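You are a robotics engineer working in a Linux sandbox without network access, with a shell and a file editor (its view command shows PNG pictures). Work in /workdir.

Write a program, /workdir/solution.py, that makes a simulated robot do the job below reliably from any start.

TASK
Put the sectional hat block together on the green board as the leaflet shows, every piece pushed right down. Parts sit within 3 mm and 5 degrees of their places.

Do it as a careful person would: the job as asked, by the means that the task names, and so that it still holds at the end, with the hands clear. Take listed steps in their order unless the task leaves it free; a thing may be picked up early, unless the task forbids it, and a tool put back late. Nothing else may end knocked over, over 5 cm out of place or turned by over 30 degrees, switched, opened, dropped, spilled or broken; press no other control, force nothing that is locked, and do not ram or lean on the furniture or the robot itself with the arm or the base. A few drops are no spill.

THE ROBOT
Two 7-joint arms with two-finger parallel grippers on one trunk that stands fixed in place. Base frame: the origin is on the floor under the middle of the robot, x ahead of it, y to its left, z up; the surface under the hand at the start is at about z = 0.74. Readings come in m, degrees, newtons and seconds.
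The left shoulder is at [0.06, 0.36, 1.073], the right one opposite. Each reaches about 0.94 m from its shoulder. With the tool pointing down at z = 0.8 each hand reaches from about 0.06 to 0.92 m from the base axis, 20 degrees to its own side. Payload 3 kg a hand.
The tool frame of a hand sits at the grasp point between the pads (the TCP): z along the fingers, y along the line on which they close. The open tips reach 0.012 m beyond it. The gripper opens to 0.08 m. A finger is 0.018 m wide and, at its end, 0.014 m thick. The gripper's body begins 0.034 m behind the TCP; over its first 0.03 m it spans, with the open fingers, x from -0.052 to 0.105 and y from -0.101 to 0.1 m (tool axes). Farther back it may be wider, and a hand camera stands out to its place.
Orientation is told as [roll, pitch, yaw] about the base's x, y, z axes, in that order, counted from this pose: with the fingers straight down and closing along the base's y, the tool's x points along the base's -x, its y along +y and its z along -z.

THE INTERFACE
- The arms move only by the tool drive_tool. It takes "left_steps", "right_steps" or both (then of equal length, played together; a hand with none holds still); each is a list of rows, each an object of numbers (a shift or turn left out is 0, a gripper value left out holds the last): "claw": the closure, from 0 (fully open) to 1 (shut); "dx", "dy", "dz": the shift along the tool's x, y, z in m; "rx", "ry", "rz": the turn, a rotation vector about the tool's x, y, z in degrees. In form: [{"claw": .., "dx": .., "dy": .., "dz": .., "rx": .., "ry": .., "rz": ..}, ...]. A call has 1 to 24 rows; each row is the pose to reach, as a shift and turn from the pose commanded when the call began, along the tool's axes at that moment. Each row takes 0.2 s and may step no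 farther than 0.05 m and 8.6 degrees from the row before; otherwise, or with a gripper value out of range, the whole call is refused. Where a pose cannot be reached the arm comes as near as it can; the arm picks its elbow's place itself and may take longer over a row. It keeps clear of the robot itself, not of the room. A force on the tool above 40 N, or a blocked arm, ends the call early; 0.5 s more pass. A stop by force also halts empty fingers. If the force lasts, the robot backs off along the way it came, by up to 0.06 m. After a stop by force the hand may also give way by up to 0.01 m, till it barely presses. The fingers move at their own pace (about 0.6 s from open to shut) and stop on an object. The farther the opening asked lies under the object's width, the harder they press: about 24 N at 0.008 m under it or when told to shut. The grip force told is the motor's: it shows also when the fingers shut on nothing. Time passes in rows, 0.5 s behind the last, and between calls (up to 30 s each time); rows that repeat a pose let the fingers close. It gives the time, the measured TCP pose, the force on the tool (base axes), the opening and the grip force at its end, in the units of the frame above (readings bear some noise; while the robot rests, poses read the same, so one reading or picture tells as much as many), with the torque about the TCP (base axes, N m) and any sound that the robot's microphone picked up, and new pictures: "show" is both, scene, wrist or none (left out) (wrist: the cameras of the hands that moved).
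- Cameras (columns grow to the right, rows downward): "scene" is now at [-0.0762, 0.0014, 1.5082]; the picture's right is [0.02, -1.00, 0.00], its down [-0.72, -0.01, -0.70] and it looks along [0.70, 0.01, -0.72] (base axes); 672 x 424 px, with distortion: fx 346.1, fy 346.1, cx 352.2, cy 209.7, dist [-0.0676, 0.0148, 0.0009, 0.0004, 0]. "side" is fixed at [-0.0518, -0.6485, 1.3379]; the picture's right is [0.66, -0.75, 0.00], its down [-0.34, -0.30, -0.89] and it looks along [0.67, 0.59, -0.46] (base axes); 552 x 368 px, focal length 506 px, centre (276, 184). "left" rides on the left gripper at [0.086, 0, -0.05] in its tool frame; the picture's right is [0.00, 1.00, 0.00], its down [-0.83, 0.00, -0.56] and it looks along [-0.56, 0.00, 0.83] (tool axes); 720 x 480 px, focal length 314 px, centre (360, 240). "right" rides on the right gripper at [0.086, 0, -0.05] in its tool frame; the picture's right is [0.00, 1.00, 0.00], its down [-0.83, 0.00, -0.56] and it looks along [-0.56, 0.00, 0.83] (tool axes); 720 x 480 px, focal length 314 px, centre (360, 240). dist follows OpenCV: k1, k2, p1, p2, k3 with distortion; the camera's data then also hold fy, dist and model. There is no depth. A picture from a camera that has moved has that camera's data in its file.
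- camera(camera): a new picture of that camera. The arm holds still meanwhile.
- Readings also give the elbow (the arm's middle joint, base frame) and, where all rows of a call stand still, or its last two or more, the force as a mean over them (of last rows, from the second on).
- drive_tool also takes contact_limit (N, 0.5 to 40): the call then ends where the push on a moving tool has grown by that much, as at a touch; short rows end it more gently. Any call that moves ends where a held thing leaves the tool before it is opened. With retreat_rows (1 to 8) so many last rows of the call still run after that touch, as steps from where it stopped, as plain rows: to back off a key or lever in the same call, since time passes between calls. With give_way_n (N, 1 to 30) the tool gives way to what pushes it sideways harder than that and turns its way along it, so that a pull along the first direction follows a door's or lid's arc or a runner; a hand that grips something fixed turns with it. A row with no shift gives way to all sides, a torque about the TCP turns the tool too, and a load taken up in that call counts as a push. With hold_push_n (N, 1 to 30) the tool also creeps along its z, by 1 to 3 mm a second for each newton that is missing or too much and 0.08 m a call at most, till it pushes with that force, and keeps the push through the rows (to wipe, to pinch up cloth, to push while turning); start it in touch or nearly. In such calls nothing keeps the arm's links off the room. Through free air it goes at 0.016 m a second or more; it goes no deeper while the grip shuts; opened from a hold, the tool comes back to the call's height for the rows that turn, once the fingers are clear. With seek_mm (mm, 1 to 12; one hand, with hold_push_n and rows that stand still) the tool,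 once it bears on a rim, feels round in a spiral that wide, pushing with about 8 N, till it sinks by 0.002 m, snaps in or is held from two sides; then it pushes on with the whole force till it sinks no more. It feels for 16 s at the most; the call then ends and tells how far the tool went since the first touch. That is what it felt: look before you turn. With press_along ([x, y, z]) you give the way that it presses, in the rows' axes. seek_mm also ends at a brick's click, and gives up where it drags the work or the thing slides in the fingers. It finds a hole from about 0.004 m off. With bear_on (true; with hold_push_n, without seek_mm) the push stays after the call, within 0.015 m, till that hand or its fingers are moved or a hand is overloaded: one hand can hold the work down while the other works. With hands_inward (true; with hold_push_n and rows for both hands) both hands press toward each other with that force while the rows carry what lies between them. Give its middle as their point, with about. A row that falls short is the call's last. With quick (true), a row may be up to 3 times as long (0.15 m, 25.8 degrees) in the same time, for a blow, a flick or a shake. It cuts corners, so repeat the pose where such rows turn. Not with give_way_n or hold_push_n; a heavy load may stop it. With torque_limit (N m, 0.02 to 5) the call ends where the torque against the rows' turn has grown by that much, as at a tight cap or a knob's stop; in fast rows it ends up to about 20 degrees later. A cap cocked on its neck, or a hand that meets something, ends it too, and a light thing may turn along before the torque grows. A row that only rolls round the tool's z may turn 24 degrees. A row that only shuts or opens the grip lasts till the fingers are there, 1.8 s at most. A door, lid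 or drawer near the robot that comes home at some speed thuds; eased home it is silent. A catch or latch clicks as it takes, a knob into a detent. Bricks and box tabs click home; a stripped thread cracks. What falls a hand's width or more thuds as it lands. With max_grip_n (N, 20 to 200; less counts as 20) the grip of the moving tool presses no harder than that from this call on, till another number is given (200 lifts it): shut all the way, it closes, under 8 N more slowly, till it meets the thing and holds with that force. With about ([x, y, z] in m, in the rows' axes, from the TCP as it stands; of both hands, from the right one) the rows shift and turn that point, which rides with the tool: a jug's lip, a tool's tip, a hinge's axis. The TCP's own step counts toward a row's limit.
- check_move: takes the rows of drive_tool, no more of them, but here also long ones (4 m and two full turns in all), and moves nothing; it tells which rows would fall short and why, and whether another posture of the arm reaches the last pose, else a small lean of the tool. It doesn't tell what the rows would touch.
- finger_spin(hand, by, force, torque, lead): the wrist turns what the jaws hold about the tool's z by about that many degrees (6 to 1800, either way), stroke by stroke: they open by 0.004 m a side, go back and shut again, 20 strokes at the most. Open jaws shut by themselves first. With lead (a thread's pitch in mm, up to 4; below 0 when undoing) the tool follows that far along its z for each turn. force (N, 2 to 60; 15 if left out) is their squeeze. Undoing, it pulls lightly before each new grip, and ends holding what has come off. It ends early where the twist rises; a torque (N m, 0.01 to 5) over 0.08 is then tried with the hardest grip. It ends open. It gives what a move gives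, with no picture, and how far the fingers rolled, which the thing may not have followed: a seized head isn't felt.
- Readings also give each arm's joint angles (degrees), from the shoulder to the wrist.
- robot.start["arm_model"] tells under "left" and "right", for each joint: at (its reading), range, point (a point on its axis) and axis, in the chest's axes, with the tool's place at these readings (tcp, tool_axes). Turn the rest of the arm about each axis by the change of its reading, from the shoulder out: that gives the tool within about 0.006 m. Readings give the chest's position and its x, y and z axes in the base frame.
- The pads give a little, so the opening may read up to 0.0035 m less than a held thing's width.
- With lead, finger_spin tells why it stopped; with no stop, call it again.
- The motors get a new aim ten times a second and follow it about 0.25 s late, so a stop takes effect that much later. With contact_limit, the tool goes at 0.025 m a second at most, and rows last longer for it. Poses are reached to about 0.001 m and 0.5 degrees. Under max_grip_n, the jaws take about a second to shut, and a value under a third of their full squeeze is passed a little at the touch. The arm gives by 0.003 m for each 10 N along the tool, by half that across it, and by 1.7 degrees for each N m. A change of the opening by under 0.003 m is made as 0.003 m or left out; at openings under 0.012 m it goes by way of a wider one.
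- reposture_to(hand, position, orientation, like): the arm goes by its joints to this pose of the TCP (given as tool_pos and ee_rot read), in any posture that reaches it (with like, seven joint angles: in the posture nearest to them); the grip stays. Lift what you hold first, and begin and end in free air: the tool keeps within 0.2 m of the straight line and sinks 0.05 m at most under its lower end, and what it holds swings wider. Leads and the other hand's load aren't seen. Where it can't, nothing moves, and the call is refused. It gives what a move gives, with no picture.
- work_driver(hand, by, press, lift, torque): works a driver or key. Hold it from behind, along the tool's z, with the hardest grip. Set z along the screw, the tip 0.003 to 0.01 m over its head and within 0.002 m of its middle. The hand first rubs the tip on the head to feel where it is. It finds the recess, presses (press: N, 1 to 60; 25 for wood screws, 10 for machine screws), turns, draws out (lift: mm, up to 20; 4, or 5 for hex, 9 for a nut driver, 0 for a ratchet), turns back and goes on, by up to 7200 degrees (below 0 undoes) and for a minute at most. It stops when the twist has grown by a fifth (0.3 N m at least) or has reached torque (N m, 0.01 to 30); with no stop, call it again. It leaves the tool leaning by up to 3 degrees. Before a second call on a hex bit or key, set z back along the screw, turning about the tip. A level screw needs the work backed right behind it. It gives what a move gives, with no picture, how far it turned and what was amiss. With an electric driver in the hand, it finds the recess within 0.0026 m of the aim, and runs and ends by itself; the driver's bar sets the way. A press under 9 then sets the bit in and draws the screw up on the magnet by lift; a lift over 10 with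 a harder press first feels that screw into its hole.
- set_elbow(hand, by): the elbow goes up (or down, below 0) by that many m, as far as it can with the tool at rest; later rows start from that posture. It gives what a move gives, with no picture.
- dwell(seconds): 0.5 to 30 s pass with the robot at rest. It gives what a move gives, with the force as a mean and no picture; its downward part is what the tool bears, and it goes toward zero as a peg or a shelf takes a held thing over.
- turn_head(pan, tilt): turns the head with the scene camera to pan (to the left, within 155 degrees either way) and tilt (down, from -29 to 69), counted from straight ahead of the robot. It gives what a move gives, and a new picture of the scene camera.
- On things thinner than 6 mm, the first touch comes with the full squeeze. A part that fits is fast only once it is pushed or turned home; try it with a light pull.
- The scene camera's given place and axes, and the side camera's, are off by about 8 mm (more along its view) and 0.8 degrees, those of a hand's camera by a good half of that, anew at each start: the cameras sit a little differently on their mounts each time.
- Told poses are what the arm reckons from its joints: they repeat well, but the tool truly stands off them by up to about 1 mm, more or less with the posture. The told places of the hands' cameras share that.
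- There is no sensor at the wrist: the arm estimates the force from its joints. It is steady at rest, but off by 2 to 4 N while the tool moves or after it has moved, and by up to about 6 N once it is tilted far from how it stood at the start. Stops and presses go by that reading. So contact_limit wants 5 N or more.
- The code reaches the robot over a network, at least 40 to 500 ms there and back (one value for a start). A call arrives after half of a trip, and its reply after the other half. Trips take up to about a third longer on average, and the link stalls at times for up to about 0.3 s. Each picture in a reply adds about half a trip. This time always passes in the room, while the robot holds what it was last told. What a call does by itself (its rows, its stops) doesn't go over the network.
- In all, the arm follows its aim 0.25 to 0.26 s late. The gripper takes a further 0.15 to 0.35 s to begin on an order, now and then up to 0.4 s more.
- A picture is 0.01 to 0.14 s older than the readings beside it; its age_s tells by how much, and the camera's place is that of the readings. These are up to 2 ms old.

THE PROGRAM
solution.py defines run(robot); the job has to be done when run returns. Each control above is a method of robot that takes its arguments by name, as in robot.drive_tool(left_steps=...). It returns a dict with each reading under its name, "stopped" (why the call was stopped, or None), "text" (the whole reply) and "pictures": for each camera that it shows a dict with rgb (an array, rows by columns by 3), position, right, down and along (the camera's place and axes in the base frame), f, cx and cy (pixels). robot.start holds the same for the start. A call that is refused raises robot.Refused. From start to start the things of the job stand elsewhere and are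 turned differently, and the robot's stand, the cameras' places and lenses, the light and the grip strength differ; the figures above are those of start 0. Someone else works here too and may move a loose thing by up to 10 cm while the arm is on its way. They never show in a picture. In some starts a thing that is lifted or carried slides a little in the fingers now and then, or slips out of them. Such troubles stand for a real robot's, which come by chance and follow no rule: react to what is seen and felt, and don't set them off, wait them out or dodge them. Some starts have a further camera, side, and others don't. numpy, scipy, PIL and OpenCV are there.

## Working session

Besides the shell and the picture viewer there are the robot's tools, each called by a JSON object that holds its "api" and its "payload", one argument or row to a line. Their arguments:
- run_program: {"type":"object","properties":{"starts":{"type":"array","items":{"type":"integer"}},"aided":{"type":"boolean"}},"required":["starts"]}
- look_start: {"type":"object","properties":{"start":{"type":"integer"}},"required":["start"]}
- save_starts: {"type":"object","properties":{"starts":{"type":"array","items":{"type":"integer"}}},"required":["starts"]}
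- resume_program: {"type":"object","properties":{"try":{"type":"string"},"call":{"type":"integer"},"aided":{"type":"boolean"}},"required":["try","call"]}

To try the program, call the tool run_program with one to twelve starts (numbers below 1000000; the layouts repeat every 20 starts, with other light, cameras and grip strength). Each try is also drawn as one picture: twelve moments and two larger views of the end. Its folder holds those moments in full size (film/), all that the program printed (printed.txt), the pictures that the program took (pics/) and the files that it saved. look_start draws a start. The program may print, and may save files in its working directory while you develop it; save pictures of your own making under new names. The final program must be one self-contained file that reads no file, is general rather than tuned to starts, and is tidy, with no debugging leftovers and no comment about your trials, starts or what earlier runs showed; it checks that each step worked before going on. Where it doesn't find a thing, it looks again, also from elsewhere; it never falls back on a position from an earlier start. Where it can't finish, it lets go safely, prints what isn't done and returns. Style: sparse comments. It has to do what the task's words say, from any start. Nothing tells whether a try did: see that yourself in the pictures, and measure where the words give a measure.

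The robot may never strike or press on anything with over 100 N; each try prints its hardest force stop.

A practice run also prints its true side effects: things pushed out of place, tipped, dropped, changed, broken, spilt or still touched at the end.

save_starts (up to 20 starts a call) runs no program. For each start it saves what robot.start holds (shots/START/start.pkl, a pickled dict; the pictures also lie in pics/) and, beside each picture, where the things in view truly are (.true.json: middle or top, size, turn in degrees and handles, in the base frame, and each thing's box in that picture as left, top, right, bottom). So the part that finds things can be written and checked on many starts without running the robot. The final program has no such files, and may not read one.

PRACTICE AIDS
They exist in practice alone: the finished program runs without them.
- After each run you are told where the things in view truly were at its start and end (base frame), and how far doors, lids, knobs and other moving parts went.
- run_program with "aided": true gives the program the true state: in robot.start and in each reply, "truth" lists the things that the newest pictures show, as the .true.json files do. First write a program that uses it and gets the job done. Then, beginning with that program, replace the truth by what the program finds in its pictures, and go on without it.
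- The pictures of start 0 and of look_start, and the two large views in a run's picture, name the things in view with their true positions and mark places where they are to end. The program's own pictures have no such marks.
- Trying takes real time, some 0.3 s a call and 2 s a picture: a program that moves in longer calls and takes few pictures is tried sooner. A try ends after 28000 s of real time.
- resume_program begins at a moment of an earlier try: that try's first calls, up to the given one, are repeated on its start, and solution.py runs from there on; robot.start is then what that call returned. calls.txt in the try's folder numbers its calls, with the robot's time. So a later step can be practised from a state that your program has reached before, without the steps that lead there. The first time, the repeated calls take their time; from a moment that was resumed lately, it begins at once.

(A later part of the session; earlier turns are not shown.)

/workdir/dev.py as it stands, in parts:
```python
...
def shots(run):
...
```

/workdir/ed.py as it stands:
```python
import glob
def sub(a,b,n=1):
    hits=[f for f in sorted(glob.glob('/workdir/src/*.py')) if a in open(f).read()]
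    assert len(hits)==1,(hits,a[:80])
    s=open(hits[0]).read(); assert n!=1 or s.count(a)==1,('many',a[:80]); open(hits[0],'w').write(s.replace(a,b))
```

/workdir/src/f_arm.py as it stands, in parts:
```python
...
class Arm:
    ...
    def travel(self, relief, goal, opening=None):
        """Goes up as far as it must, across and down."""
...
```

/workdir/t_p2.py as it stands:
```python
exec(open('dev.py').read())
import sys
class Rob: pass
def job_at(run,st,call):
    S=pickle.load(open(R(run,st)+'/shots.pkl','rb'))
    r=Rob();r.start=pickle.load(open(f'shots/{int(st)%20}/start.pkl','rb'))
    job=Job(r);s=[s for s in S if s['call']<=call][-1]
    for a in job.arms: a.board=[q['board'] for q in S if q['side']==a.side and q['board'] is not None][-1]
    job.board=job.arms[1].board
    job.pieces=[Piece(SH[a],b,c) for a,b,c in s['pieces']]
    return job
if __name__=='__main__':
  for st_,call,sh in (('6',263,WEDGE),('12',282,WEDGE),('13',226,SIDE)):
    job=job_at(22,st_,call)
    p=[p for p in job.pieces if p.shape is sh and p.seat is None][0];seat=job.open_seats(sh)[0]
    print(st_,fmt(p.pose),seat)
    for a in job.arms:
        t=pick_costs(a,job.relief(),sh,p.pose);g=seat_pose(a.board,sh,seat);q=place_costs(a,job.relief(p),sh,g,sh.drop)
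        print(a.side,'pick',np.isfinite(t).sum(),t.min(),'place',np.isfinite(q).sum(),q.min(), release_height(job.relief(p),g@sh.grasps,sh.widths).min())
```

```bash
cd /workdir && cat aid.py && cat build.sh && cat inject.py && cat g.sh && cat mkres.py && tail -40 runs/029_start59/joints.txt | cut -c1-200
```

```text
def near_truth(views,shape,pose,d=.03):
    T=[t for v in views for t in (v.truth or []) if t['name']==shape.name]
    T=[t for t in T if np.linalg.norm(np.array(t['centre'])-apply(pose,[0,0,shape.height/2]))<d]
    return min(T,key=lambda t:np.linalg.norm(np.array(t['centre'])-apply(pose,[0,0,shape.height/2]))) if T else None
def terr(t,shape,pose):
    if t is None: return 'none'
    return 'd %s yaw %.1f tilt %s/%.1f'%(((apply(pose,[0,0,shape.height/2])-t['centre'])*1e3).round(1).tolist(),wrap(yaw_of(pose)-t['yaw']-OFF[shape.name],180 if shape is WEDGE else 360),t['tilt'],tilt_of(pose))
def found(self,piece,support,views): log('  found',piece.shape.name,fmt(piece.pose),round(support,2),terr(near_truth(views,piece.shape,piece.pose),piece.shape,piece.pose))
def check_held(self,arm,view):
    p=view.tool@arm.load.held;sh=arm.load.piece.shape
    if view.truth: log('    truth',terr(near_truth([view],sh,p),sh,p))
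def check_seated(self,piece,views):
    if views and views[0].truth: log('    seated truth',terr(near_truth(views,piece.shape,piece.pose),piece.shape,piece.pose))
Bench.found,Job.check_held,Job.check_seated=found,check_held,check_seated
_run=run
_init=Job.__init__
def init(self,robot): _init(self,robot);JOB.append(self)
Job.__init__=init
def run(robot):
    t=time.process_time()
    try: _run(Proxy(robot))
    finally:
        pickle.dump(SHOTS,open('shots.pkl','wb'));log('cpu',time.process_time()-t,'seated',len(JOB[0].seated()))
#!/bin/bash
# ./build.sh extra...  -> solution.py
cat src/*.py dbg.py "$@" > solution.py && python -c "import ast;ast.parse(open('solution.py').read())"
RNG=[None];DONE=Counter()
_travel=Arm.travel
def travel(arm,relief,goal,opening=None):
    if arm.load:
        sh=arm.load.piece.shape
        if RNG[0] is None: RNG[0]=np.random.default_rng(int(abs(JOB[0].board[0,3])*1e7)+SEED)
        if DONE[sh]<1 and RNG[0].random()<CHANCE[sh.name]:
            DONE[sh]+=1
            stops=arm.route(relief,goal,None);arm.rise(stops[0,2]-arm.pose[2,3])
            poses=np.array(poses_along([arm.coordinates(arm.aim),*stops[1:],arm.coordinates(goal)],.02))
            h=np.clip((poses@arm.load.held)[:,2,3]-TABLE_Z-.014,.0005,1);k=max(RNG[0].choice(len(h),p=h/h.sum())-2,1)
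            arm.drive(poses[:max(k-3,1)]);load,arm.load=arm.load,None
            back=inverse(arm.aim);idx=list(range(max(k-3,1),k+4))
            rows=[dict(zip(("dx","dy","dz","rx","ry","rz"),untwist(back@poses[min(i,len(poses)-1)]).tolist()),claw=1.0 if i<k else 1-(load.width+.008)/.08) for i in idx]
            arm.read(arm.robot.drive_tool(**{arm.side+'_steps':rows}));log('INJECT',sh.name,fmt(poses[min(k+2,len(poses)-1)]@load.held))
            arm.rise(.04);arm.grip(0);arm.grip(0);arm.load=load;arm.check_load();return
    return _travel(arm,relief,goal,opening)
Arm.travel=travel
SEED=1
CHANCE={'long brim piece':.4,'short brim piece':.4,'crown end piece':.5,'crown side piece':.5,'crown wedge':.7,'sizing slip':.5}
#!/bin/bash
# g.sh RUN [start] : condensed logs
for d in runs/$(printf %03d $1)_start${2:-*}; do echo "=== $d"; awk '/TROUBLE|INJECT|== drag/{t=1} /TROUBLE|INJECT|SLID|failed|forget|cpu|push|== drag|touch -?[0-9]|hand over|AIR|seat None/{print;next} /found/{if(t)print}' $d/log.txt | grep -v -E "go failed|text:" | sed -e 's/ piece//; s/out of the fingers//; s/crown //' | cut -c1-${W:-170}; grep -A12 Traceback $d/printed.txt 2>/dev/null | tail -8; done
# mkres.py RUN START CALL : solution.py that restores the state of the first picture after CALL (hands must be empty)
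exec(open('t_p2.py').read().split("if __name__")[0])
import os
run,st,call=int(sys.argv[1]),sys.argv[2],int(sys.argv[3])
S=shots(R(run,st));s=[s for s in S if s['call']>call][0]
A={}
for side in ('left','right'):
    q=[q for q in S if q['side']==side and q['board'] is not None][-1];v=load_view(0,q)
    A[side]=dict(mount=q['mount'].tolist(),board=q['board'].tolist(),balance=np.array(q['balance']).tolist(),camera=(inverse(q['tool'])@v.told).tolist())
slots=[b.tolist() for a,b,c in [q for q in S if len(q['pieces'])==11][0]['pieces'] if a==SLIP.name]
open('res.py','w').write(f'''
RES={dict(arms=A,slots=slots,pieces=[(a,b.tolist(),c) for a,b,c in s['pieces']])!r}
_ai=Arm.__init__
def ai(self,robot,side):
    robot.start['pictures']=dict(robot.start.get('pictures') or {{}});robot.start['pictures'][side]=dict(rgb=np.zeros((2,2,3)),right=[1,0,0],down=[0,1,0],along=[0,0,1],position=[0,0,0],f=1,cx=1,cy=1)
    _ai(self,robot,side)
    for k,v in RES['arms'][side].items(): setattr(self,k,np.array(v))
Arm.__init__=ai
def fb(self):
    self.board=self.arms[1].board;self.slots=[np.array(p) for p in RES['slots']]
    self.pieces=[Piece(SH[a],np.array(b),c) for a,b,c in RES['pieces']]
    CALLS[0]={call}
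    if self.missing(): self.free_hands();self.scan(np.array({[float(x) for x in sys.argv[4:6]]} or self.board[:2,3]))
Bench.find_board=fb
''')
os.system('./build.sh aid.py res.py')
print([(a,fmt(b),c) for a,b,c in s['pieces'] if c is None])
475 drive r [482, -179, 848] [0, 0, -59] [34, 10, -10, 146, 5, 24, 78] el [181, -296, 1370]
476 drive r [482, -180, 848] [0, 0, -59] [34, 10, -10, 146, 5, 24, 78] el [181, -296, 1370]
478 drive r [482, -179, 772] [0, 0, -59] [33, 23, -8, 143, 13, 14, 72] el [233, -260, 1331]
480 drive r [482, -180, 767] [0, 0, -59] [34, 24, -8, 143, 13, 14, 72] el [236, -257, 1328]
481 drive r [481, -180, 767] [0, 0, -59] [34, 24, -8, 143, 13, 14, 72] el [236, -256, 1328]
482 drive r [481, -180, 752] [0, 0, -59] [33, 27, -7, 142, 14, 12, 72] el [246, -252, 1319]
483 drive r [481, -180, 752] [0, 0, -59] [33, 27, -7, 142, 14, 12, 72] el [246, -252, 1319]
485 drive r [481, -180, 773] [0, 0, -59] [34, 23, -9, 143, 13, 14, 73] el [231, -259, 1332]
486 drive r [443, -22, 857] [44, 8, -9] [-35, 44, 73, 143, 55, -2, -20] el [300, -433, 1282]
487 set_e r [443, -22, 857] [44, 8, -9] [17, 16, 20, 139, 94, 30, -40] el [204, -286, 1357]
489 drive l [379, 278, 987] [2, -23, -94] [21, -35, -17, 167, 19, 46, -100] el [-41, 424, 1377]
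490 set_e l [379, 278, 987] [2, -23, -94] [21, -35, -17, 167, 19, 46, -100] el [-41, 424, 1377]
491 drive l [398, 90, 955] [45, 0, -180] [85, -20, -53, 157, 66, 24, -208] el [120, 428, 1387]
492 set_e l [397, 90, 955] [45, 0, -180] [85, -20, -53, 157, 66, 24, -208] el [120, 428, 1387]
493 drive l [396, 62, 927] [45, 0, -180] [116, -29, -79, 155, 62, 10, -208] el [194, 451, 1356]
495 drive l [397, 55, 920] [45, 0, 180] [121, -33, -84, 155, 61, 6, -209] el [214, 457, 1344]
496 drive l [397, 55, 920] [45, 0, 180] [121, -33, -84, 155, 61, 6, -209] el [214, 457, 1344]
497 drive l [398, 20, 884] [45, 0, 180] [137, -46, -99, 153, 38, -7, -194] el [286, 461, 1286]
498 drive l [398, 20, 884] [45, 0, 180] [137, -45, -99, 153, 38, -7, -194] el [286, 461, 1286]
500 drive r [443, -22, 857] [44, 8, -8] [17, 16, 20, 139, 94, 30, -39] el [204, -287, 1357]
501 drive r [442, -92, 927] [44, 8, -9] [12, -1, 15, 148, 80, 40, -29] el [126, -324, 1391]
502 drive r [360, -480, 1020] [0, 0, 0] [-24, -38, 2, 162, 2, 56, -23] el [-58, -305, 1372]
504 drive l [398, 124, 832] [45, 0, 180] [121, -50, -109, 162, 11, -5, -190] el [259, 543, 1256]
505 drive l [397, 123, 1000] [45, 0, 180] [83, -43, -63, 164, 11, 20, -169] el [109, 558, 1328]
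506 repos l [360, 480, 1020] [0, 0, 0] [-28, -38, 6, 162, 5, 56, -26] el [-51, 290, 1372]
```

```bash
cd /workdir && python - <<'E'
from ed import sub
sub('''                self.travel(relief, self.rest)
            except Trouble:
''','''                self.travel(relief, self.rest)
            except Mishap:
                raise
            except Trouble:
''')
E
python mkres.py 28 59 474
```

```text
[('sizing slip', '(620.1 -504.4 745.0) yaw -82.4 tilt -0.0 0.0', None), ('sizing slip', '(449.6 -199.4 743.2) yaw 31.3 tilt -0.0 90.0', None)]
```

{"api": "resume_program", "payload": {
  "try": "028_start59",
  "call": 474,
  "aided": true
}}

```text
start 59: the program ran to its end; ended at 1733 s after 269 calls; force stops 0; side effects: none; picture: runs/030_start59/film.png
truly, at the start (base frame, m): long brim piece middle [0.698, 0.112, 0.752], turned -1.0 degrees; short brim piece middle [0.69, 0.2, 0.752], turned 90.0 degrees; crown end piece middle [0.52, -0.275, 0.777], turned -103.0 degrees; crown side piece middle [0.694, -0.338, 0.777], turned -96.0 degrees; sizing slip middle [0.615, -0.468, 0.782], turned -82.0 degrees; long brim piece middle [0.69, 0.28, 0.752], turned 0.0 degrees; short brim piece middle [0.592, 0.382, 0.752], turned 103.0 degrees; crown end piece middle [0.571, -0.384, 0.777], turned -100.0 degrees; crown side piece middle [0.664, -0.577, 0.777], turned -76.0 degrees; sizing slip middle [0.62, -0.504, 0.782], turned -82.0 degrees; crown wedge middle [0.792, -0.326, 0.777], turned 93.0 degrees; leaflet middle [0.95, 0.117, 0.873], turned -90.0 degrees; slip holder middle [0.618, -0.486, 0.751], turned -82.0 degrees
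truly, at the end (base frame, m): long brim piece middle [0.607, -0.08, 0.77], turned 90.0 degrees; short brim piece middle [0.692, 0.017, 0.77], turned 90.0 degrees; crown end piece middle [0.692, -0.139, 0.795], turned -90.0 degrees; crown side piece middle [0.739, -0.08, 0.795], turned -90.0 degrees; sizing slip middle [0.694, -0.054, 0.795], turned 90.0 degrees; long brim piece middle [0.778, -0.08, 0.77], turned -90.0 degrees; short brim piece middle [0.691, -0.177, 0.77], turned -90.0 degrees; crown end piece middle [0.692, -0.021, 0.795], turned 90.0 degrees; crown side piece middle [0.645, -0.081, 0.795], turned 90.0 degrees; sizing slip middle [0.691, -0.107, 0.795], turned -90.0 degrees; crown wedge middle [0.692, -0.08, 0.795], turned -90.0 degrees; yellow felt flower middle [0.605, 0.48, 0.746], turned -67.0 degrees; slip holder middle [0.618, -0.486, 0.751], turned -82.0 degrees; red felt flower middle [0.605, 0.565, 0.746], turned -90.0 degrees; blue felt flower middle [0.69, 0.48, 0.746], turned -21.0 degrees; pink felt flower middle [0.69, 0.565, 0.746], turned -44.0 degrees
The hat block is together.
```

```bash
cd /workdir && grep -E "TROUBLE|==|hand over|SLID|found|cpu|forget|hint" runs/030_start59/log.txt | cut -c1-230; cat dbg.py | head -80
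```

```text
[474] == sizing slip seat 90 right cost 45.7 G [-10, 0, 37] ax 2 tool [-59, 0, 0] skew 0 AIR (435.1 -39.7 823.1) yaw 85.0 tilt 9.4 45.3 from (449.6 -199.4 743.2) yaw 31.3 tilt -0.0 90.0
[488]   hand over 10.9 gap 5.2 [-180.  -45.    0.]
[515]   held [0.1, -0.3, -0.4, 0.1, 1.3, -0.4] 0.34 [-0.5, -0.2, -1.2, 1.6, -2.4, 0.4] 0.65 SLID
[558] TROUBLE the sizing slip did not go down
[562]   held [-0.0, -0.0, 0.1, -0.2, -0.6, 0.0] 0.45 [-7.8, 0.1, -0.8, -1.7, -0.5, -0.4] 0.66 SLID
[582]   found sizing slip (466.4 -76.9 739.9) yaw -149.7 tilt -0.0 -0.0 0.69 d [0.4, -0.9, 0.4] yaw 0.3 tilt 0/0.0
[582] == sizing slip seat 90 right cost 3.6 G [0, 0, 76] ax 0 tool [8, 0, 0] skew 0  from (620.1 -504.4 745.0) yaw -82.4 tilt -0.0 0.0
[594] TROUBLE the sizing slip slipped out of the fingers
[605]   found sizing slip (649.8 -331.4 740.1) yaw -11.2 tilt -0.0 0.0 0.65 d [-0.2, -0.4, 0.6] yaw -0.2 tilt 0/0.0
[605] == sizing slip seat -90 right cost 3.6 G [0, 0, 76] ax 0 tool [79, 0, 0] skew 0  from (649.8 -331.4 740.1) yaw -11.2 tilt -0.0 0.0
[635] == sizing slip seat 90 right cost 3.6 G [0, 0, 76] ax 0 tool [120, 0, 0] skew 0  from (466.4 -76.9 739.9) yaw -149.7 tilt -0.0 -0.0
[647] TROUBLE the sizing slip slipped out of the fingers
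[657]   found sizing slip (481.4 -27.0 742.6) yaw -7.7 tilt -0.0 90.0 0.8 d [0.6, -0.0, -0.4] yaw 31.3 tilt 90/90.0
[657] == drag sizing slip left [-0.026  0.097  0.   ] 0.0 from (481.4 -27.0 742.6) yaw -7.7 tilt -0.0 90.0
[674]   found sizing slip (454.7 72.5 743.0) yaw 166.5 tilt 0.0 -90.0 0.74 d [-0.8, 0.8, 0.0] yaw -140.5 tilt 90/90.0
[674] == sizing slip seat 90 right cost 45.9 G [10, 0, 37] ax 2 tool [76, 0, 0] skew 0 AIR (395.1 -34.4 823.1) yaw -100.0 tilt 9.4 -45.3 from (454.7 72.5 743.0) yaw 166.5 tilt 0.0 -90.0
[691]   hand over 10.5 gap 5.9 [-15. -43.  12.]
[743] cpu 134.925440655 seated 11


import pickle, time
OFF={'long brim piece':90,'short brim piece':0,'crown end piece':0,'crown side piece':90,'crown wedge':90,'sizing slip':0}
SH={s.name:s for s in LEAFLET_ORDER}
def truth_pose(t): return flat_pose(t['centre'][0],t['centre'][1],t['foot_top_z'][0],t['yaw']+OFF[t['name']])
def fmt(p):
    u=untwist(inverse(flat_pose(*p[:3,3],yaw_of(p)))@p)
    return '(%.1f %.1f %.1f) yaw %.1f tilt %.1f %.1f'%(*(p[:3,3]*1000),yaw_of(p),u[3],u[4])
def mm(u): return np.round(np.array(u)*[1e3,1e3,1e3,1,1,1],1).tolist()
SHOTS=[];CALLS=[0];JL=open('joints.txt','w')
LOG=open('log.txt','w')
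def log(*a): print('[%d]'%CALLS[0],*a,file=LOG,flush=True)
class Proxy:
    def __init__(s,robot): s.r=robot;s.start=robot.start;s.Refused=robot.Refused;s.last=None
    def __getattr__(s,name):
        def f(**kw):
            CALLS[0]+=1;s.last=getattr(s.r,name)(**kw)
            for side in ('left','right'):
                if side+'_steps' in kw or kw.get('hand')==side:
                    JL.write('%d %s %s %s %s %s el %s\n'%(CALLS[0],name[:5],side[0],[round(x*1e3) for x in s.last[side+'_tool_pos']],[round(x) for x in s.last[side+'_ee_rot']],[round(x) for x in s.last[side+'_joint angles']],[round(x*1e3) for x in s.last[side+'_elbow']]));JL.flush()
                    for l in s.last['text'].split('\n'):
                        if l.startswith(side+' hand'): log('   short:',l[:200])
            if s.last['stopped']: log('   stop:',s.last['stopped'][:150])
            snd=[l for l in s.last['text'].split('\n') if not l.startswith(('left','right','chest','head','time','stop','taken'))]
            if snd: log('   text:',str(snd)[:300])
            return s.last
        return f
def st(arm):
    r=arm.reply
    return 'F %s open %.1f t %.0f'%(r[arm.side+'_force'],arm.opening*1000,r['time_s'])
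_look=Arm.look
def look(arm):
    import sys
    v=_look(arm);v.truth=arm.robot.last.get('truth');f=sys._getframe(1)
    tag=f.f_code.co_name
    if tag=='look_around': tag=f.f_back.f_code.co_name
    SHOTS.append(dict(call=CALLS[0],tag=tag,side=arm.side,mount=arm.mount,balance=arm.balance,tool=v.tool,opening=arm.opening,truth=v.truth,board=arm.board,
       load=arm.load and (arm.load.piece.shape.name,arm.load.held),pieces=[(p.shape.name,p.pose,p.seat) for p in JOB[0].pieces]))
    return v
Arm.look=look
JOB=[]
def describe(self,plan):
    G=plan.piece.shape.grasps[plan.grasp];e=plan.ending
    log('==',plan.piece.shape.name,'seat',e.seat,plan.arm.side,'cost %.1f'%plan.cost,'G',(G[:3,3]*1e3).round().astype(int).tolist(),'ax',np.abs(G[:3,1]).argmax(),'tool',plan.arm.angles(plan.piece.pose@G).round().astype(int).tolist(),'skew',plan.skew,'AIR '+fmt(plan.air) if plan.air is not None else '','from',fmt(plan.piece.pose))
Job.describe=describe
_go=Arm.go
def go(arm,goal,*a,**k):
    try: _go(arm,goal,*a,**k)
    except Trouble:
        log('   go failed: at',(arm.pose[:3,3]*1e3).round().tolist(),arm.angles(arm.pose).round().tolist(),'goal',(goal[:3,3]*1e3).round().tolist(),arm.angles(goal).round().tolist(),'strain',arm.strain(arm.pose).round(1),arm.strain(goal).round(1),arm.reply[arm.side+'_joint angles']);raise
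Arm.go=go
```

View /workdir/runs/030_start59/film.png

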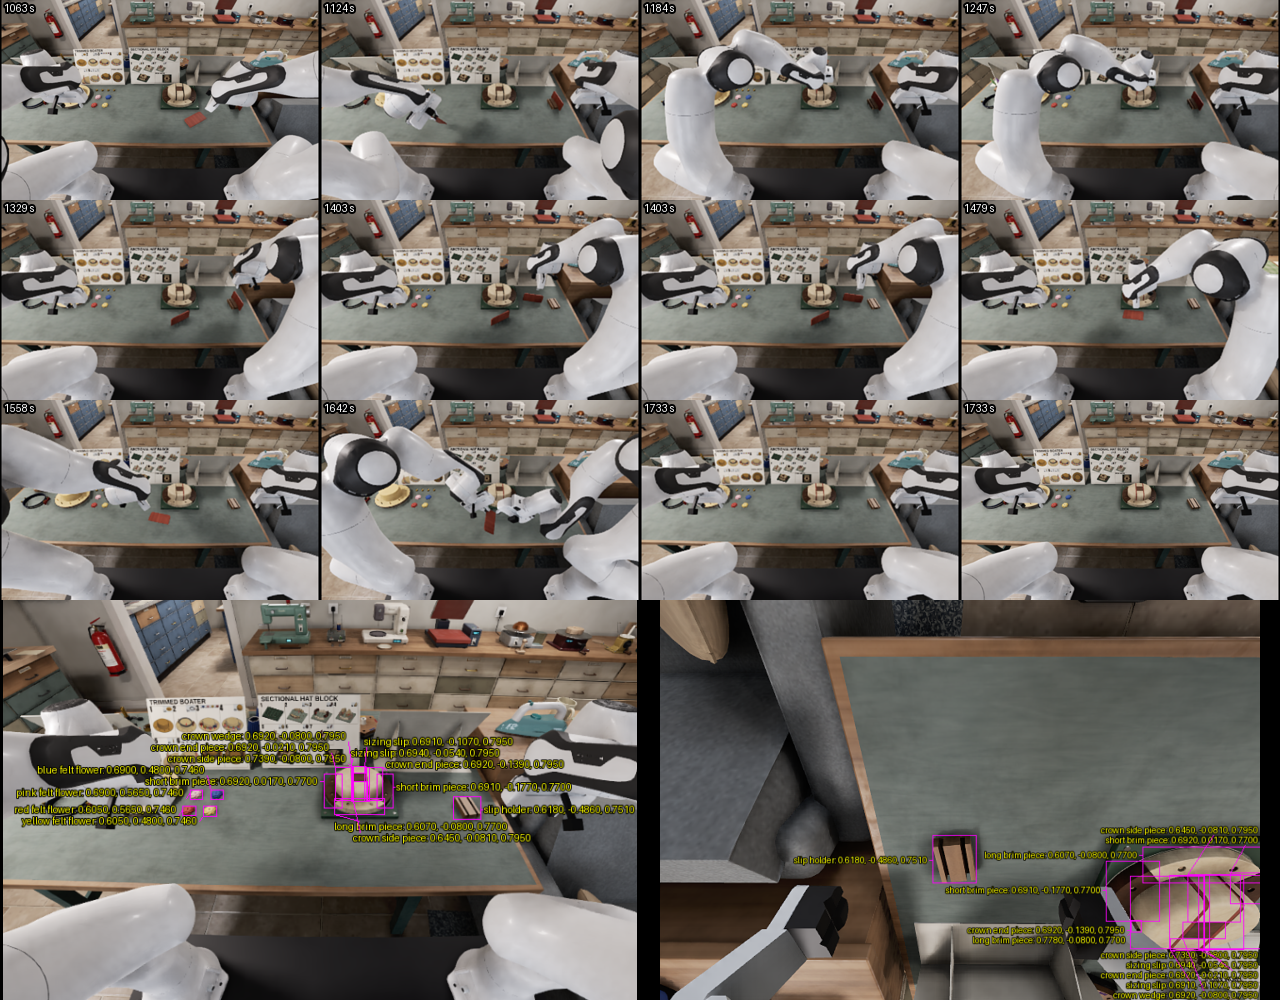

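```bash
cd /workdir && awk -F'[][]' '$2>=499 && $2<=566' runs/030_start59/log.txt | cut -c1-200; echo; awk -F'[][]' '$2>=691' runs/030_start59/log.txt | cut -c1-200 | head -32
```

```text
[499]   shut [-2.3, 0.1, -0.1, 0.1, 1.8, -0.6] 0.56 0.0055
[503]    short: right hand out of reach, approached as far as the arm can: row 1
[504]   held [-0.0, -0.0, 0.0, 0.1, -0.4, -0.4] 0.89 [-0.0, -0.0, 0.0, 0.1, -0.4, -0.4] 0.89 
[504]     truth d [-0.3, -1.9, 0.1] yaw -5.0 tilt 46/48.3
[506]    short: left hand out of reach, approached as far as the arm can: row 1
[514]    short: right hand out of reach, approached as far as the arm can: row 1
[515]   held [0.1, -0.3, -0.4, 0.1, 1.3, -0.4] 0.34 [-0.5, -0.2, -1.2, 1.6, -2.4, 0.4] 0.65 SLID
[515]     truth d [0.0, -0.2, 0.9] yaw -0.2 tilt 3/2.9
[515]   board [0.2, -0.3, -0.1, -0.0, -0.0, 0.0] 0.51
[520]   held [0.0, 0.1, -0.0, 0.4, 0.2, 0.1] 0.61 [0.1, 0.1, -0.1, 0.5, 0.1, 0.1] 0.62 
[520]     truth d [-0.4, -0.2, 0.6] yaw -0.2 tilt 0/0.4
[520]   board [0.3, -0.1, -0.1, -0.0, -0.0, -0.0] 0.5
[523]    stop: stopped in row 14 (left hand): the force on the tool changed by as much as was asked; the commanded pose now lies on the row's line, as far along as t
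[523]   down early 15.0 [-2.8, -1.1, 75.8, -0.3, -3.2, -0.1] F [-0.1, -0.9, -0.1] open 5.5 t 1172
[528]   held [0.1, 0.0, -0.0, 0.0, 0.1, 0.1] 0.71 [0.1, 0.0, -0.0, 0.0, 0.1, 0.1] 0.71 
[528]     truth d [-0.5, -0.3, 0.1] yaw -0.3 tilt 3/3.4
[528]   board [0.1, -0.0, -0.1, -0.0, -0.0, 0.1] 0.51
[533]   held [-0.0, 0.0, 0.0, -0.3, -0.0, -0.1] 0.59 [0.4, -0.0, -0.5, 0.6, -0.3, 0.2] 0.62 
[533]     truth d [0.0, -0.3, -0.2] yaw -0.2 tilt 0/0.3
[533]   board [0.2, -0.3, -0.1, -0.0, -0.0, 0.0] 0.54
[536]    stop: stopped in row 14 (left hand): the force on the tool changed by as much as was asked; the commanded pose now lies on the row's line, as far along as t
[536]   down early 15.0 [-2.4, -0.4, 75.2, -0.3, -0.5, 0.0] F [0.2, -0.2, -0.3] open 5.5 t 1200
[541]   held [0.1, 0.0, -0.1, 0.3, 0.3, 0.1] 0.62 [0.7, -0.0, -0.9, 0.3, -0.3, 0.1] 0.63 
[541]     truth d [-0.9, -0.2, 0.5] yaw -0.1 tilt 0/0.3
[541]   board [-0.2, -0.3, -0.0, -0.0, -0.0, -0.1] 0.54
[544]    stop: stopped in row 14 (left hand): the force on the tool changed by as much as was asked; the commanded pose now lies on the row's line, as far along as t
[544]   down early 15.0 [-3.8, -0.5, 75.0, -0.2, -1.6, -0.2] F [1.3, -1.2, 2.2] open 5.5 t 1218
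[549]   held [0.1, 0.0, 0.0, -0.1, 0.1, -0.0] 0.68 [0.1, 0.0, 0.0, -0.1, 0.1, -0.0] 0.68 
[549]     truth d [-0.6, -0.3, -0.1] yaw -0.4 tilt 1/1.6
[549]   board [-0.1, -0.1, -0.0, -0.0, -0.0, 0.0] 0.49
[554]   held [-0.2, -0.0, -0.4, 0.1, 0.0, 0.0] 0.64 [0.2, -0.1, -1.1, 0.1, -0.4, 0.1] 0.67 
[554]     truth d [0.0, -0.0, -0.0] yaw -0.1 tilt 0/0.1
[554]   board [0.3, -0.1, -0.1, -0.0, -0.0, -0.0] 0.55
[557]    stop: stopped in row 13 (left hand): the force on the tool changed by as much as was asked; the commanded pose now lies on the row's line, as far along as t
[557]   down early 15.3 [-3.6, -1.6, 74.4, -0.3, -6.2, -0.1] F [1.2, -1.1, 0.1] open 5.5 t 1247
[558] TROUBLE the sizing slip did not go down
[562]   held [-0.0, -0.0, 0.1, -0.2, -0.6, 0.0] 0.45 [-7.8, 0.1, -0.8, -1.7, -0.5, -0.4] 0.66 SLID
[562]     truth d [5.5, -5.8, -2.2] yaw -0.1 tilt 0/1.8
[564]   held [0.0, -0.0, -0.0, 0.0, 0.0, 0.0] 0.73 [9.6, -0.0, 2.2, -0.0, 0.2, -0.0] 0.79 
[564]     truth d [4.7, -6.3, -1.5] yaw -0.1 tilt 1/0.2

[691]   held [-0.0, -0.0, 0.2, -0.1, 0.1, -0.1] 0.57 [-0.0, -0.1, 0.3, -0.3, 0.1, -0.1] 0.57 
[691]     truth d [0.7, -0.0, -0.1] yaw 5.0 tilt 46/46.1
[691]   hand over 10.5 gap 5.9 [-15. -43.  12.]
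[694]   pre [-0.9, -1.0, 0.1, 0.0, 0.5, -0.2] 0.75
[699]   shut [-0.1, 0.1, -0.1, 0.0, -0.1, 0.3] 0.3 0.0053
[702]    short: right hand out of reach, approached as far as the arm can: row 13 (row 13: joint 5, 6 at its end (1 is at the shoulder); short by 0.012 m and 5.0 degrees)
[703]    short: right hand out of reach, approached as far as the arm can: row 1
[704]    short: right hand out of reach, approached as far as the arm can: row 2 (row 2: joint 5, 6 at its end (1 is at the shoulder); short by 0.01 m and 4.0 degrees)
[705]    short: right hand out of reach, approached as far as the arm can: row 1
[706]    short: right hand out of reach, approached as far as the arm can: row 2 (row 2: joint 5, 6 at its end (1 is at the shoulder); short by 0.011 m and 4.0 degrees)
[707]    short: right hand out of reach, approached as far as the arm can: row 1
[708]    short: right hand out of reach, approached as far as the arm can: row 2 (row 2: joint 5, 6 at its end (1 is at the shoulder); short by 0.011 m and 4.0 degrees)
[709]    short: right hand out of reach, approached as far as the arm can: row 1
[710]    short: right hand out of reach, approached as far as the arm can: row 1 (row 1: joint 5, 6 at its end (1 is at the shoulder); short by 0.016 m and 0.0 degrees)
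[711]    short: right hand out of reach, approached as far as the arm can: row 1 (row 1: joint 5, 6 at its end (1 is at the shoulder); short by 0.016 m and 0.0 degrees)
[712]    short: right hand out of reach, approached as far as the arm can: row 1 (row 1: joint 5, 6 at its end (1 is at the shoulder); short by 0.016 m and 1.0 degrees)
[714]   held [-0.0, 0.0, 0.2, -0.2, -0.8, 0.4] 0.81 [-7.9, 0.2, 0.1, -0.2, -0.5, 0.4] 0.83 
[714]     truth d [0.4, 0.3, -0.8] yaw 5.0 tilt 46/45.7
[720]   held [-0.0, -0.1, -0.1, -0.1, 0.8, -0.1] 0.62 [0.0, -0.1, -0.4, -0.1, 0.7, -0.1] 0.63 
[720]     truth d [-0.3, 0.1, 0.0] yaw 0.2 tilt 1/0.7
[720]   board [0.4, -0.4, -0.0, -0.0, -0.0, 0.0] 0.51
[724]   down early 13.5 [-0.1, -2.1, 13.4, 0.2, 0.0, -0.0] F [1.6, -0.4, -1.4] open 5.3 t 1692
[730]   press 0.7 F [-1.5, 0.9, 3.5] open 0.0 t 1701
[733]   inspect [-0.5, -1.4, 0.0, 0.0, -0.0, -0.1] 0.5
[733]     seated truth d [-2.5, 0.4, 0.5] yaw -0.1 tilt 0/0.0
[739]    short: right hand out of reach, approached as far as the arm can: row 1
[742]   verify long brim piece 0 [-0.1, 0.5, -0.7, -0.4, 0.1, -0.1] 0.83
[742]   verify short brim piece 90 [-1.3, -0.4, 1.0, 0.4, -0.0, -0.2] 0.73
[742]   verify crown end piece 90 [0.2, 0.2, 1.3, 0.2, -0.4, 0.1] 0.52
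[742]   verify crown end piece -90 [0.4, 0.2, 0.9, 0.0, -0.2, -0.1] 0.55
[742]   verify crown side piece 0 [-0.1, -0.9, 0.2, -0.6, 0.2, -0.5] 0.41
[742]   verify crown side piece 180 [0.1, 1.3, 0.7, 0.3, -0.2, 0.8] 0.49
```

```bash
cd /workdir && cat src/b_shapes.py
```

```text
class Shape:
    """A kind of piece, as a stack of outlines. Its x points outward from the board's middle, and its origin lies
    under the middle of its bounding box. It may be let go up to drop above its seat; entry tells how far out
    it comes down, and the height at which it moves over the seat."""

    def __init__(self, name, rings, wood, seats, pinches, drop, entry=(0.0, 0.02), holes=(), parts=None):
        rings = np.array(rings, float)
        self.name, self.wood, self.seats, self.drop, self.entry = name, wood, seats, drop, entry
        self.radius = (rings[..., 0].max() + rings[..., 0].min()) / 2
        self.rings = rings - [self.radius, 0, 0]
        self.corners = self.rings.reshape(-1, 3)
        self.height = self.corners[:, 2].max()
        parts = [self.rings[:, part].reshape(-1, 3) for part in parts or [slice(None)]]
        self.solids = [hull_planes(part) for part in parts]
        self.volume = sum(ConvexHull(part).volume for part in parts)
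        self.holes = [(x - self.radius, y) for x, y in holes]
        self.points, self.tangents, self.faces = self.sample_edges()
        middle = self.points[np.abs(self.points[:, 1]) < 0.025]
        self.core = (middle.min(0) + middle.max(0)) / 2
        grid = box_corners(*(np.linspace(a, b, int((b - a) / 0.011) + 2) for a, b in zip(self.corners.min(0), self.corners.max(0))))
        self.skin = np.vstack([self.points[::2], grid[self.contains(grid, 1e-4)]])
        self.grasps, self.widths, self.costs = map(np.concatenate, zip(*map(self.list_grasps, pinches)))

    def turned(self, pose, rotation):
        """The pose after a turn about the piece's core."""
        return pose @ shift(*self.core) @ rotation @ shift(*-self.core)

    def contains(self, points, margin):
        return np.any([(points @ planes[:, :3].T + planes[:, 3] < margin).all(-1) for planes in self.solids], 0)

    def list_grasps(self, pinch):
        """Tool poses from all around a pinch, with the widths gripped and a cost for a small or off-centre hold."""
        tools = shift(-self.radius) @ pinch @ AROUND
        closing = tools[:, :3, 1]
        enter, leave = np.swapaxes([chords(planes - [0, 0, 0, 1e-5], apply(tools, PAD), closing[:, None])
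                                    for planes in self.solids], 0, 1)
        near, far = np.where(enter < leave, enter, 1).min(0), np.where(enter < leave, leave, -1).max(0)
        first, last = near.min(1, keepdims=True), far.max(1, keepdims=True)
        share = ((near < first + 0.003) & (far > last - 0.003) & (near < far)).mean(1)
        tools[:, :3, 3] += closing * (first + last) / 2
        lever = np.linalg.norm(np.cross((tools[:, :3, 3] - self.core) * [1, 1, 0.3], closing), axis=1)
        good = (share > 0.17) & (hand_gap(apply(inverse(tools), self.skin)) > 0.001)
        cost = 2 * (1 / share[good] - 1) ** 1.5 + (lever[good] * self.volume / 4e-6 / share[good]) ** 2
        return tools[good], (last - first)[good, 0], cost

    def sample_edges(self, spacing=0.003):
        """Points along all edges, with the edge's direction and the normals of its two faces."""
        ring, ahead = self.rings, np.roll(self.rings, -1, 1)
        walls = unit(np.cross(ahead[1:] - ring[:-1], ring[1:] - ahead[:-1]))
        cap = np.tile([0.0, 0.0, 1.0], (1, ring.shape[1], 1))
        faces = np.concatenate([-cap, walls, cap])
        groups = [(ring, ahead, faces[:-1], faces[1:]), (ring[:-1], ring[1:], walls, np.roll(walls, 1, 1))]
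        samples = []
        for group in groups:
            for a, b, first, second in zip(*(g.reshape(-1, 3) for g in group)):
                count = max(1, int(np.linalg.norm(b - a) / spacing))
                samples += [(a + (b - a) * (i + 0.5) / count, unit(b - a), first, second) for i in range(count)]
        for (x, y), t in product(self.holes, np.linspace(0, 2 * np.pi, 12, endpoint=False)):
            out = np.array([np.cos(t), np.sin(t), 0])
            samples.append(([x, y, self.height] + HOLE_RADIUS * out, np.cross(out, [0, 0, 1]), [0, 0, 1], -out))
        samples = np.array(samples, float)
        return samples[:, 0], samples[:, 1], samples[:, 2:]

    def visible(self, eye):
        """Indices of the edge points that an eye (in the piece's frame) sees, and which are on the outline."""
        facing = dots((eye - self.points)[:, None], self.faces) > 0
        outline = facing[:, 0] != facing[:, 1]
        index = np.nonzero(outline | (facing.all(1) & (dots(self.faces[:, 0], self.faces[:, 1]) < 0.55)))[0]
        if len(self.solids) > 1:
            outside = self.points[index] + 0.002 * self.faces[index].sum(1)
            index = index[~hidden(eye, outside, [(planes, np.eye(4)) for planes in self.solids])]
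        return index, outline[index]


def brim_rings(inner, outer, half_angle, bevel=0.0):
    def wall(axes, inset, side):
        end = half_angle - inset / np.mean(axes)
        points = arc(*np.subtract(axes, side * inset), end - bevel / np.mean(axes), 13)
        first, last = arc(*np.subtract(axes, side * (inset + bevel)), end, 2)
        return ([first, *points, last] if bevel else points)[::side]

    levels = [(0, bevel), (bevel, 0), (BRIM_HEIGHT - bevel, 0), (BRIM_HEIGHT, bevel)][::1 if bevel else 3]
    return [[(x, y, z) for x, y in wall(outer, inset, 1) + wall(inner, inset, -1)] for z, inset in levels]


def brim_parts(count):
    """Splits a curved outline with count points on each wall into four nearly convex parts."""
    cuts = np.linspace(0, count - 1, 5).round().astype(int)
    return [np.r_[a:b + 1, 2 * count - 1 - b:2 * count - a] for a, b in zip(cuts, cuts[1:])]


def crown_rings(axes, outline, shoulder=0.014):
    """Outlines of a cut from the crown, whose top edge is rounded; outline(a, b, z) gives one."""
    levels = [(0, 0)] + [(CROWN_HEIGHT - shoulder * (1 - np.sin(t)), shoulder * (1 - np.cos(t)))
                         for t in np.linspace(0, np.pi / 2, 5)]
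    return [[(x, y, z) for x, y in outline(axes[0] - inset, axes[1] - inset, z)] for z, inset in levels]


def arc(a, b, half_angle, count):
    return [(a * np.cos(t), b * np.sin(t)) for t in np.linspace(-half_angle, half_angle, count)]


def end_outline(a, b, _):
    return arc(a, b, np.arccos(0.03 / a), 17)


def side_outline(a, b, z):
    inner = 0.0185 + 0.006 * z / CROWN_HEIGHT
    return [(inner, -0.0229)] + arc(a, b, np.arcsin(0.0229 / b), 5) + [(inner, 0.0229)]


def slip_outline(a, b, _):
    return [(x, side * b * np.sqrt(1 - (x / a) ** 2))
            for x, side in ((0.0235, -1), (0.0295, -1), (0.0295, 1), (0.0235, 1))]


def wedge_rings():
    return [[(x, -y, z), (x, y, z), (-x, y, z), (-x, -y, z)]
            for x, y, z in ((0.0182, 0.02, 0), (0.0186, 0.0228, 0.005), (0.024, 0.0228, CROWN_HEIGHT - 0.0003))]


def pinches(axis, xs, ys, zs):
    """Tool poses that close along one of the piece's axes, on a grid given in mm."""
    closing = {"x": stance(90), "y": stance(), "z": stance(roll=90)}[axis]
    return [shift(*point / 1000) @ closing for point in box_corners(xs, ys, zs)]


def brim_pinches(a, b):
    return [shift(a * np.cos(t), b * np.sin(t), z) @ stance(90 + np.degrees(np.arctan2(a * np.sin(t), b * np.cos(t))))
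            for t in np.linspace(-0.5, 0.5, 11) for z in (0.016, 0.019, 0.022, 0.025, 0.028)]


AROUND = np.array([turn(z=flip) @ turn(y=angle) for flip in (0, 180) for angle in range(0, 360, 6)])
END_PINCHES = pinches("x", [59], [0], [20, 52, 57, 62]) + pinches("z", [40, 48, 56, 64], range(-40, 41, 10), [37.5])
SIDE_PINCHES = (pinches("x", [48], [-8, 0, 8], [18, 37, 52, 57, 62]) + pinches("y", [39, 47, 55], [0], [18, 37, 52, 60])
                + pinches("z", [32, 42, 52], [-12, 0, 12], [37.5]))
WEDGE_PINCHES = (pinches("y", [-8, 0, 8], [0], [18, 37, 57, 74, 77]) + pinches("x", [0], [-8, 0, 8], [18, 37, 57])
                 + pinches("z", [-10, 0, 10], [-12, 0, 12], [37.5]))
SLIP_PINCHES = (pinches("x", [26.5], [-55, -30, -15, 0, 15, 30, 55], [8, 37, 64, 76])
                + pinches("z", [14, 16.3, 36.7, 39], [-48, -40, -30, 0, 30, 40, 48], [37.5]))

HOLE_RADIUS = 0.006
LONG_BRIM = Shape("long brim piece", brim_rings((0.076, 0.09), BRIM_AXES, 0.774, 0.0012), "light", (0, 180),
                  brim_pinches(0.0965, 0.1105), 0.013, (0.0, 0.02), [(0.0886, -0.0417), (0.0886, 0.0417)], brim_parts(15))
SHORT_BRIM = Shape("short brim piece", brim_rings((0.0903, 0.076), (0.131, 0.1167), 0.774), "dark", (-90, 90),
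                   brim_pinches(0.1105, 0.0965), 0.013, (0.004, 0.0218), [(0.1013, -0.0363), (0.1013, 0.0363)], brim_parts(13))
END = Shape("crown end piece", crown_rings(CROWN_AXES[::-1], end_outline), "light", (90, -90), END_PINCHES, 0.006, (-0.01, 0.0195))
SIDE = Shape("crown side piece", crown_rings(CROWN_AXES, side_outline), "light", (0, 180), SIDE_PINCHES, 0.0095, (-0.003, 0.0195))
WEDGE = Shape("crown wedge", wedge_rings(), "dark", (0,), WEDGE_PINCHES, 0.016)
SLIP = Shape("sizing slip", crown_rings((0.088, 0.0735), slip_outline), "red", (90, -90), SLIP_PINCHES, 0.014)
LEAFLET_ORDER = (LONG_BRIM, SHORT_BRIM, END, SIDE, WEDGE, SLIP)
PEGS = [(sx * x, sy * y, height) for sx, sy in product((-1, 1), repeat=2) for x, y, height in
        ((0.0885, 0.042, 0.02), (0.0365, 0.1015, 0.02), (0.028, 0.054, 0.015), (0.048, 0, 0.015))]


class Piece:
    def __init__(self, shape, pose, seat=None):
        self.shape, self.pose, self.seat = shape, pose, seat

    def core(self):
        return apply(self.pose, self.shape.core)

    def stands(self):
        return tilt_of(self.pose) < 3 and self.pose[2, 3] < TABLE_Z + SLOT_FLOOR + 0.002

    def rests(self):
        """Whether it stands, or lies flat on the table."""
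        return self.stands() or is_near(self.pose, laid_flat(self.shape, self.pose), 0.001, 1)

    def solids(self):
        return [(planes, self.pose) for planes in self.shape.solids]


def seat_pose(board, shape, seat):
    return board @ turn(z=seat) @ shift(shape.radius)


def fits_seat(shape, seat, pose, above=0.003):
    """Whether a piece is in its seat, or up to so far above it. The wedge has play until the slips are in."""
    error = untwist(inverse(seat) @ pose)
    angle = wrap(yaw_of(inverse(seat) @ pose), 180 if shape is WEDGE else 360)
    play = 0.008 if shape is WEDGE else 0.0035
    return np.hypot(*error[:2]) < play and abs(error[2]) < above and abs(angle) < 5 and tilt_of(pose) < 5


def laid_flat(shape, pose):
    """The pose in which the piece's most downward face lies on the table."""
    normals = np.vstack(shape.solids)[:, :3] @ pose[:3, :3].T
    core = shift(*apply(pose, shape.core))
    pose = core @ turn(*np.degrees(np.cross(UP, normals[normals[:, 2].argmin()]))) @ inverse(core) @ pose
    return shift(z=TABLE_Z - apply(pose, shape.corners)[:, 2].min()) @ pose


def furniture_height(board, points):
    """The table with the two leaflets behind the board (one leans back, one forward) and the cabinet beside it."""
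    ahead, aside, _ = np.moveaxis(apply(inverse(board), points), -1, 0)
    foot = 0.156 - 0.1 * np.maximum(aside - 0.15, 0)
    leaflets = np.where((aside < -0.05) & (ahead > 0.19), 1.0, 2 * (ahead - foot))
    return TABLE_Z + np.clip(leaflets, 0.115 * ((aside < -0.54) & (ahead > 0.03)), 0.27)


def edge_distance(board, points):
    """How far points are inside the working part of the table."""
    ahead, aside, _ = np.moveaxis(apply(inverse(board), points), -1, 0)
    return np.min([ahead + 0.39, aside + 0.55, 0.6 - aside], 0)
```

```bash
cd /workdir && python - <<'E'
import pickle
S=pickle.load(open('runs/030_start59/shots.pkl','rb'))
for s in S:
    T=[t for t in (s['truth'] or []) if t['name'] in('crown wedge',)]
    if T and s['tag'] in('refit_load','finish'): print(s['call'],s['tag'],s['side'],[(t['centre'],t['yaw'],t['tilt']) for t in T], [t['centre'] for t in s['truth'] if t['name']=='crown end piece'])
E
grep -E "^(52[0-3]|72[0-4]) " runs/030_start59/joints.txt; grep -h "down early" runs/02[5-8]*/log.txt | grep -E "open 5\.[0-9] " | awk '{print $7}' | tr '\n' ' '
```

```text
488 refit_load right [([0.693, -0.077, 0.795], -91.0, 0)] [[0.692, -0.139, 0.795], [0.692, -0.021, 0.795]]
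504 refit_load left [([0.693, -0.077, 0.795], -91.0, 0)] [[0.692, -0.139, 0.795], [0.692, -0.021, 0.795]]
515 refit_load left [([0.693, -0.077, 0.795], -91.0, 0)] [[0.692, -0.139, 0.795], [0.692, -0.021, 0.795]]
520 refit_load left [([0.693, -0.077, 0.795], -91.0, 0)] [[0.692, -0.139, 0.795], [0.692, -0.021, 0.795]]
528 refit_load left [([0.692, -0.078, 0.795], -90.0, 0)] [[0.692, -0.139, 0.795], [0.692, -0.021, 0.795]]
533 refit_load left [([0.692, -0.078, 0.795], -90.0, 0)] [[0.692, -0.139, 0.795], [0.692, -0.021, 0.795]]
541 refit_load left [([0.692, -0.078, 0.795], -90.0, 0)] [[0.692, -0.139, 0.795], [0.692, -0.021, 0.795]]
549 refit_load left [([0.692, -0.079, 0.795], -90.0, 0)] [[0.692, -0.139, 0.795], [0.692, -0.021, 0.795]]
554 refit_load left [([0.692, -0.079, 0.795], -90.0, 0)] [[0.692, -0.139, 0.795], [0.692, -0.021, 0.795]]
562 refit_load left [([0.692, -0.08, 0.795], -90.0, 0)] [[0.692, -0.139, 0.795], [0.692, -0.022, 0.795]]
564 refit_load left [([0.692, -0.08, 0.795], -90.0, 0)] [[0.692, -0.139, 0.795], [0.692, -0.022, 0.795]]
622 refit_load right [([0.692, -0.08, 0.795], -90.0, 0)] [[0.692, -0.139, 0.795], [0.692, -0.022, 0.795]]
635 finish right [([0.692, -0.08, 0.795], -90.0, 0)] [[0.692, -0.139, 0.795], [0.692, -0.022, 0.795]]
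691 refit_load right [([0.692, -0.08, 0.795], -90.0, 0)] [[0.692, -0.139, 0.795], [0.692, -0.022, 0.795]]
714 refit_load left [([0.692, -0.08, 0.795], -90.0, 0)] [[0.692, -0.139, 0.795], [0.692, -0.022, 0.795]]
720 refit_load left [([0.692, -0.08, 0.795], -90.0, 0)] [[0.692, -0.139, 0.795], [0.692, -0.022, 0.795]]
733 finish left [([0.692, -0.08, 0.795], -90.0, 0)] [[0.692, -0.139, 0.795], [0.692, -0.021, 0.795]]
521 drive l [637, -53, 926] [1, 15, 180] [18, 34, 21, 98, -30, 41, -124] el [278, 256, 1293]
522 drive l [636, -72, 911] [-20, 14, 175] [31, 43, 15, 81, -38, 65, -121] el [283, 201, 1251]
523 drive l [638, -60, 908] [-3, 15, 179] [21, 37, 19, 95, -33, 44, -121] el [284, 244, 1280]
721 drive l [636, -53, 927] [0, 12, 180] [23, 33, 16, 97, -23, 43, -129] el [272, 246, 1293]
722 drive l [637, -72, 912] [-20, 12, 176] [35, 44, 10, 78, -33, 67, -124] el [279, 190, 1246]
723 drive l [648, -54, 864] [0, 5, 180] [21, 44, 18, 88, -21, 47, -132] el [307, 238, 1248]
724 drive l [639, -53, 848] [0, 12, 180] [24, 42, 14, 95, -27, 37, -126] el [298, 233, 1256]
11.9, 11.1, 11.6, 12.0, 10.4, 10.7, 75.2, 73.6, 8.9, 12.2, 13.5, 10.6, 11.0, 74.3, 74.5, 75.6, 74.0, 11.0, 71.5, 11.7, 11.4, 13.4, 12.9, 11.7, 11.8, 11.8, 11.9, 
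```

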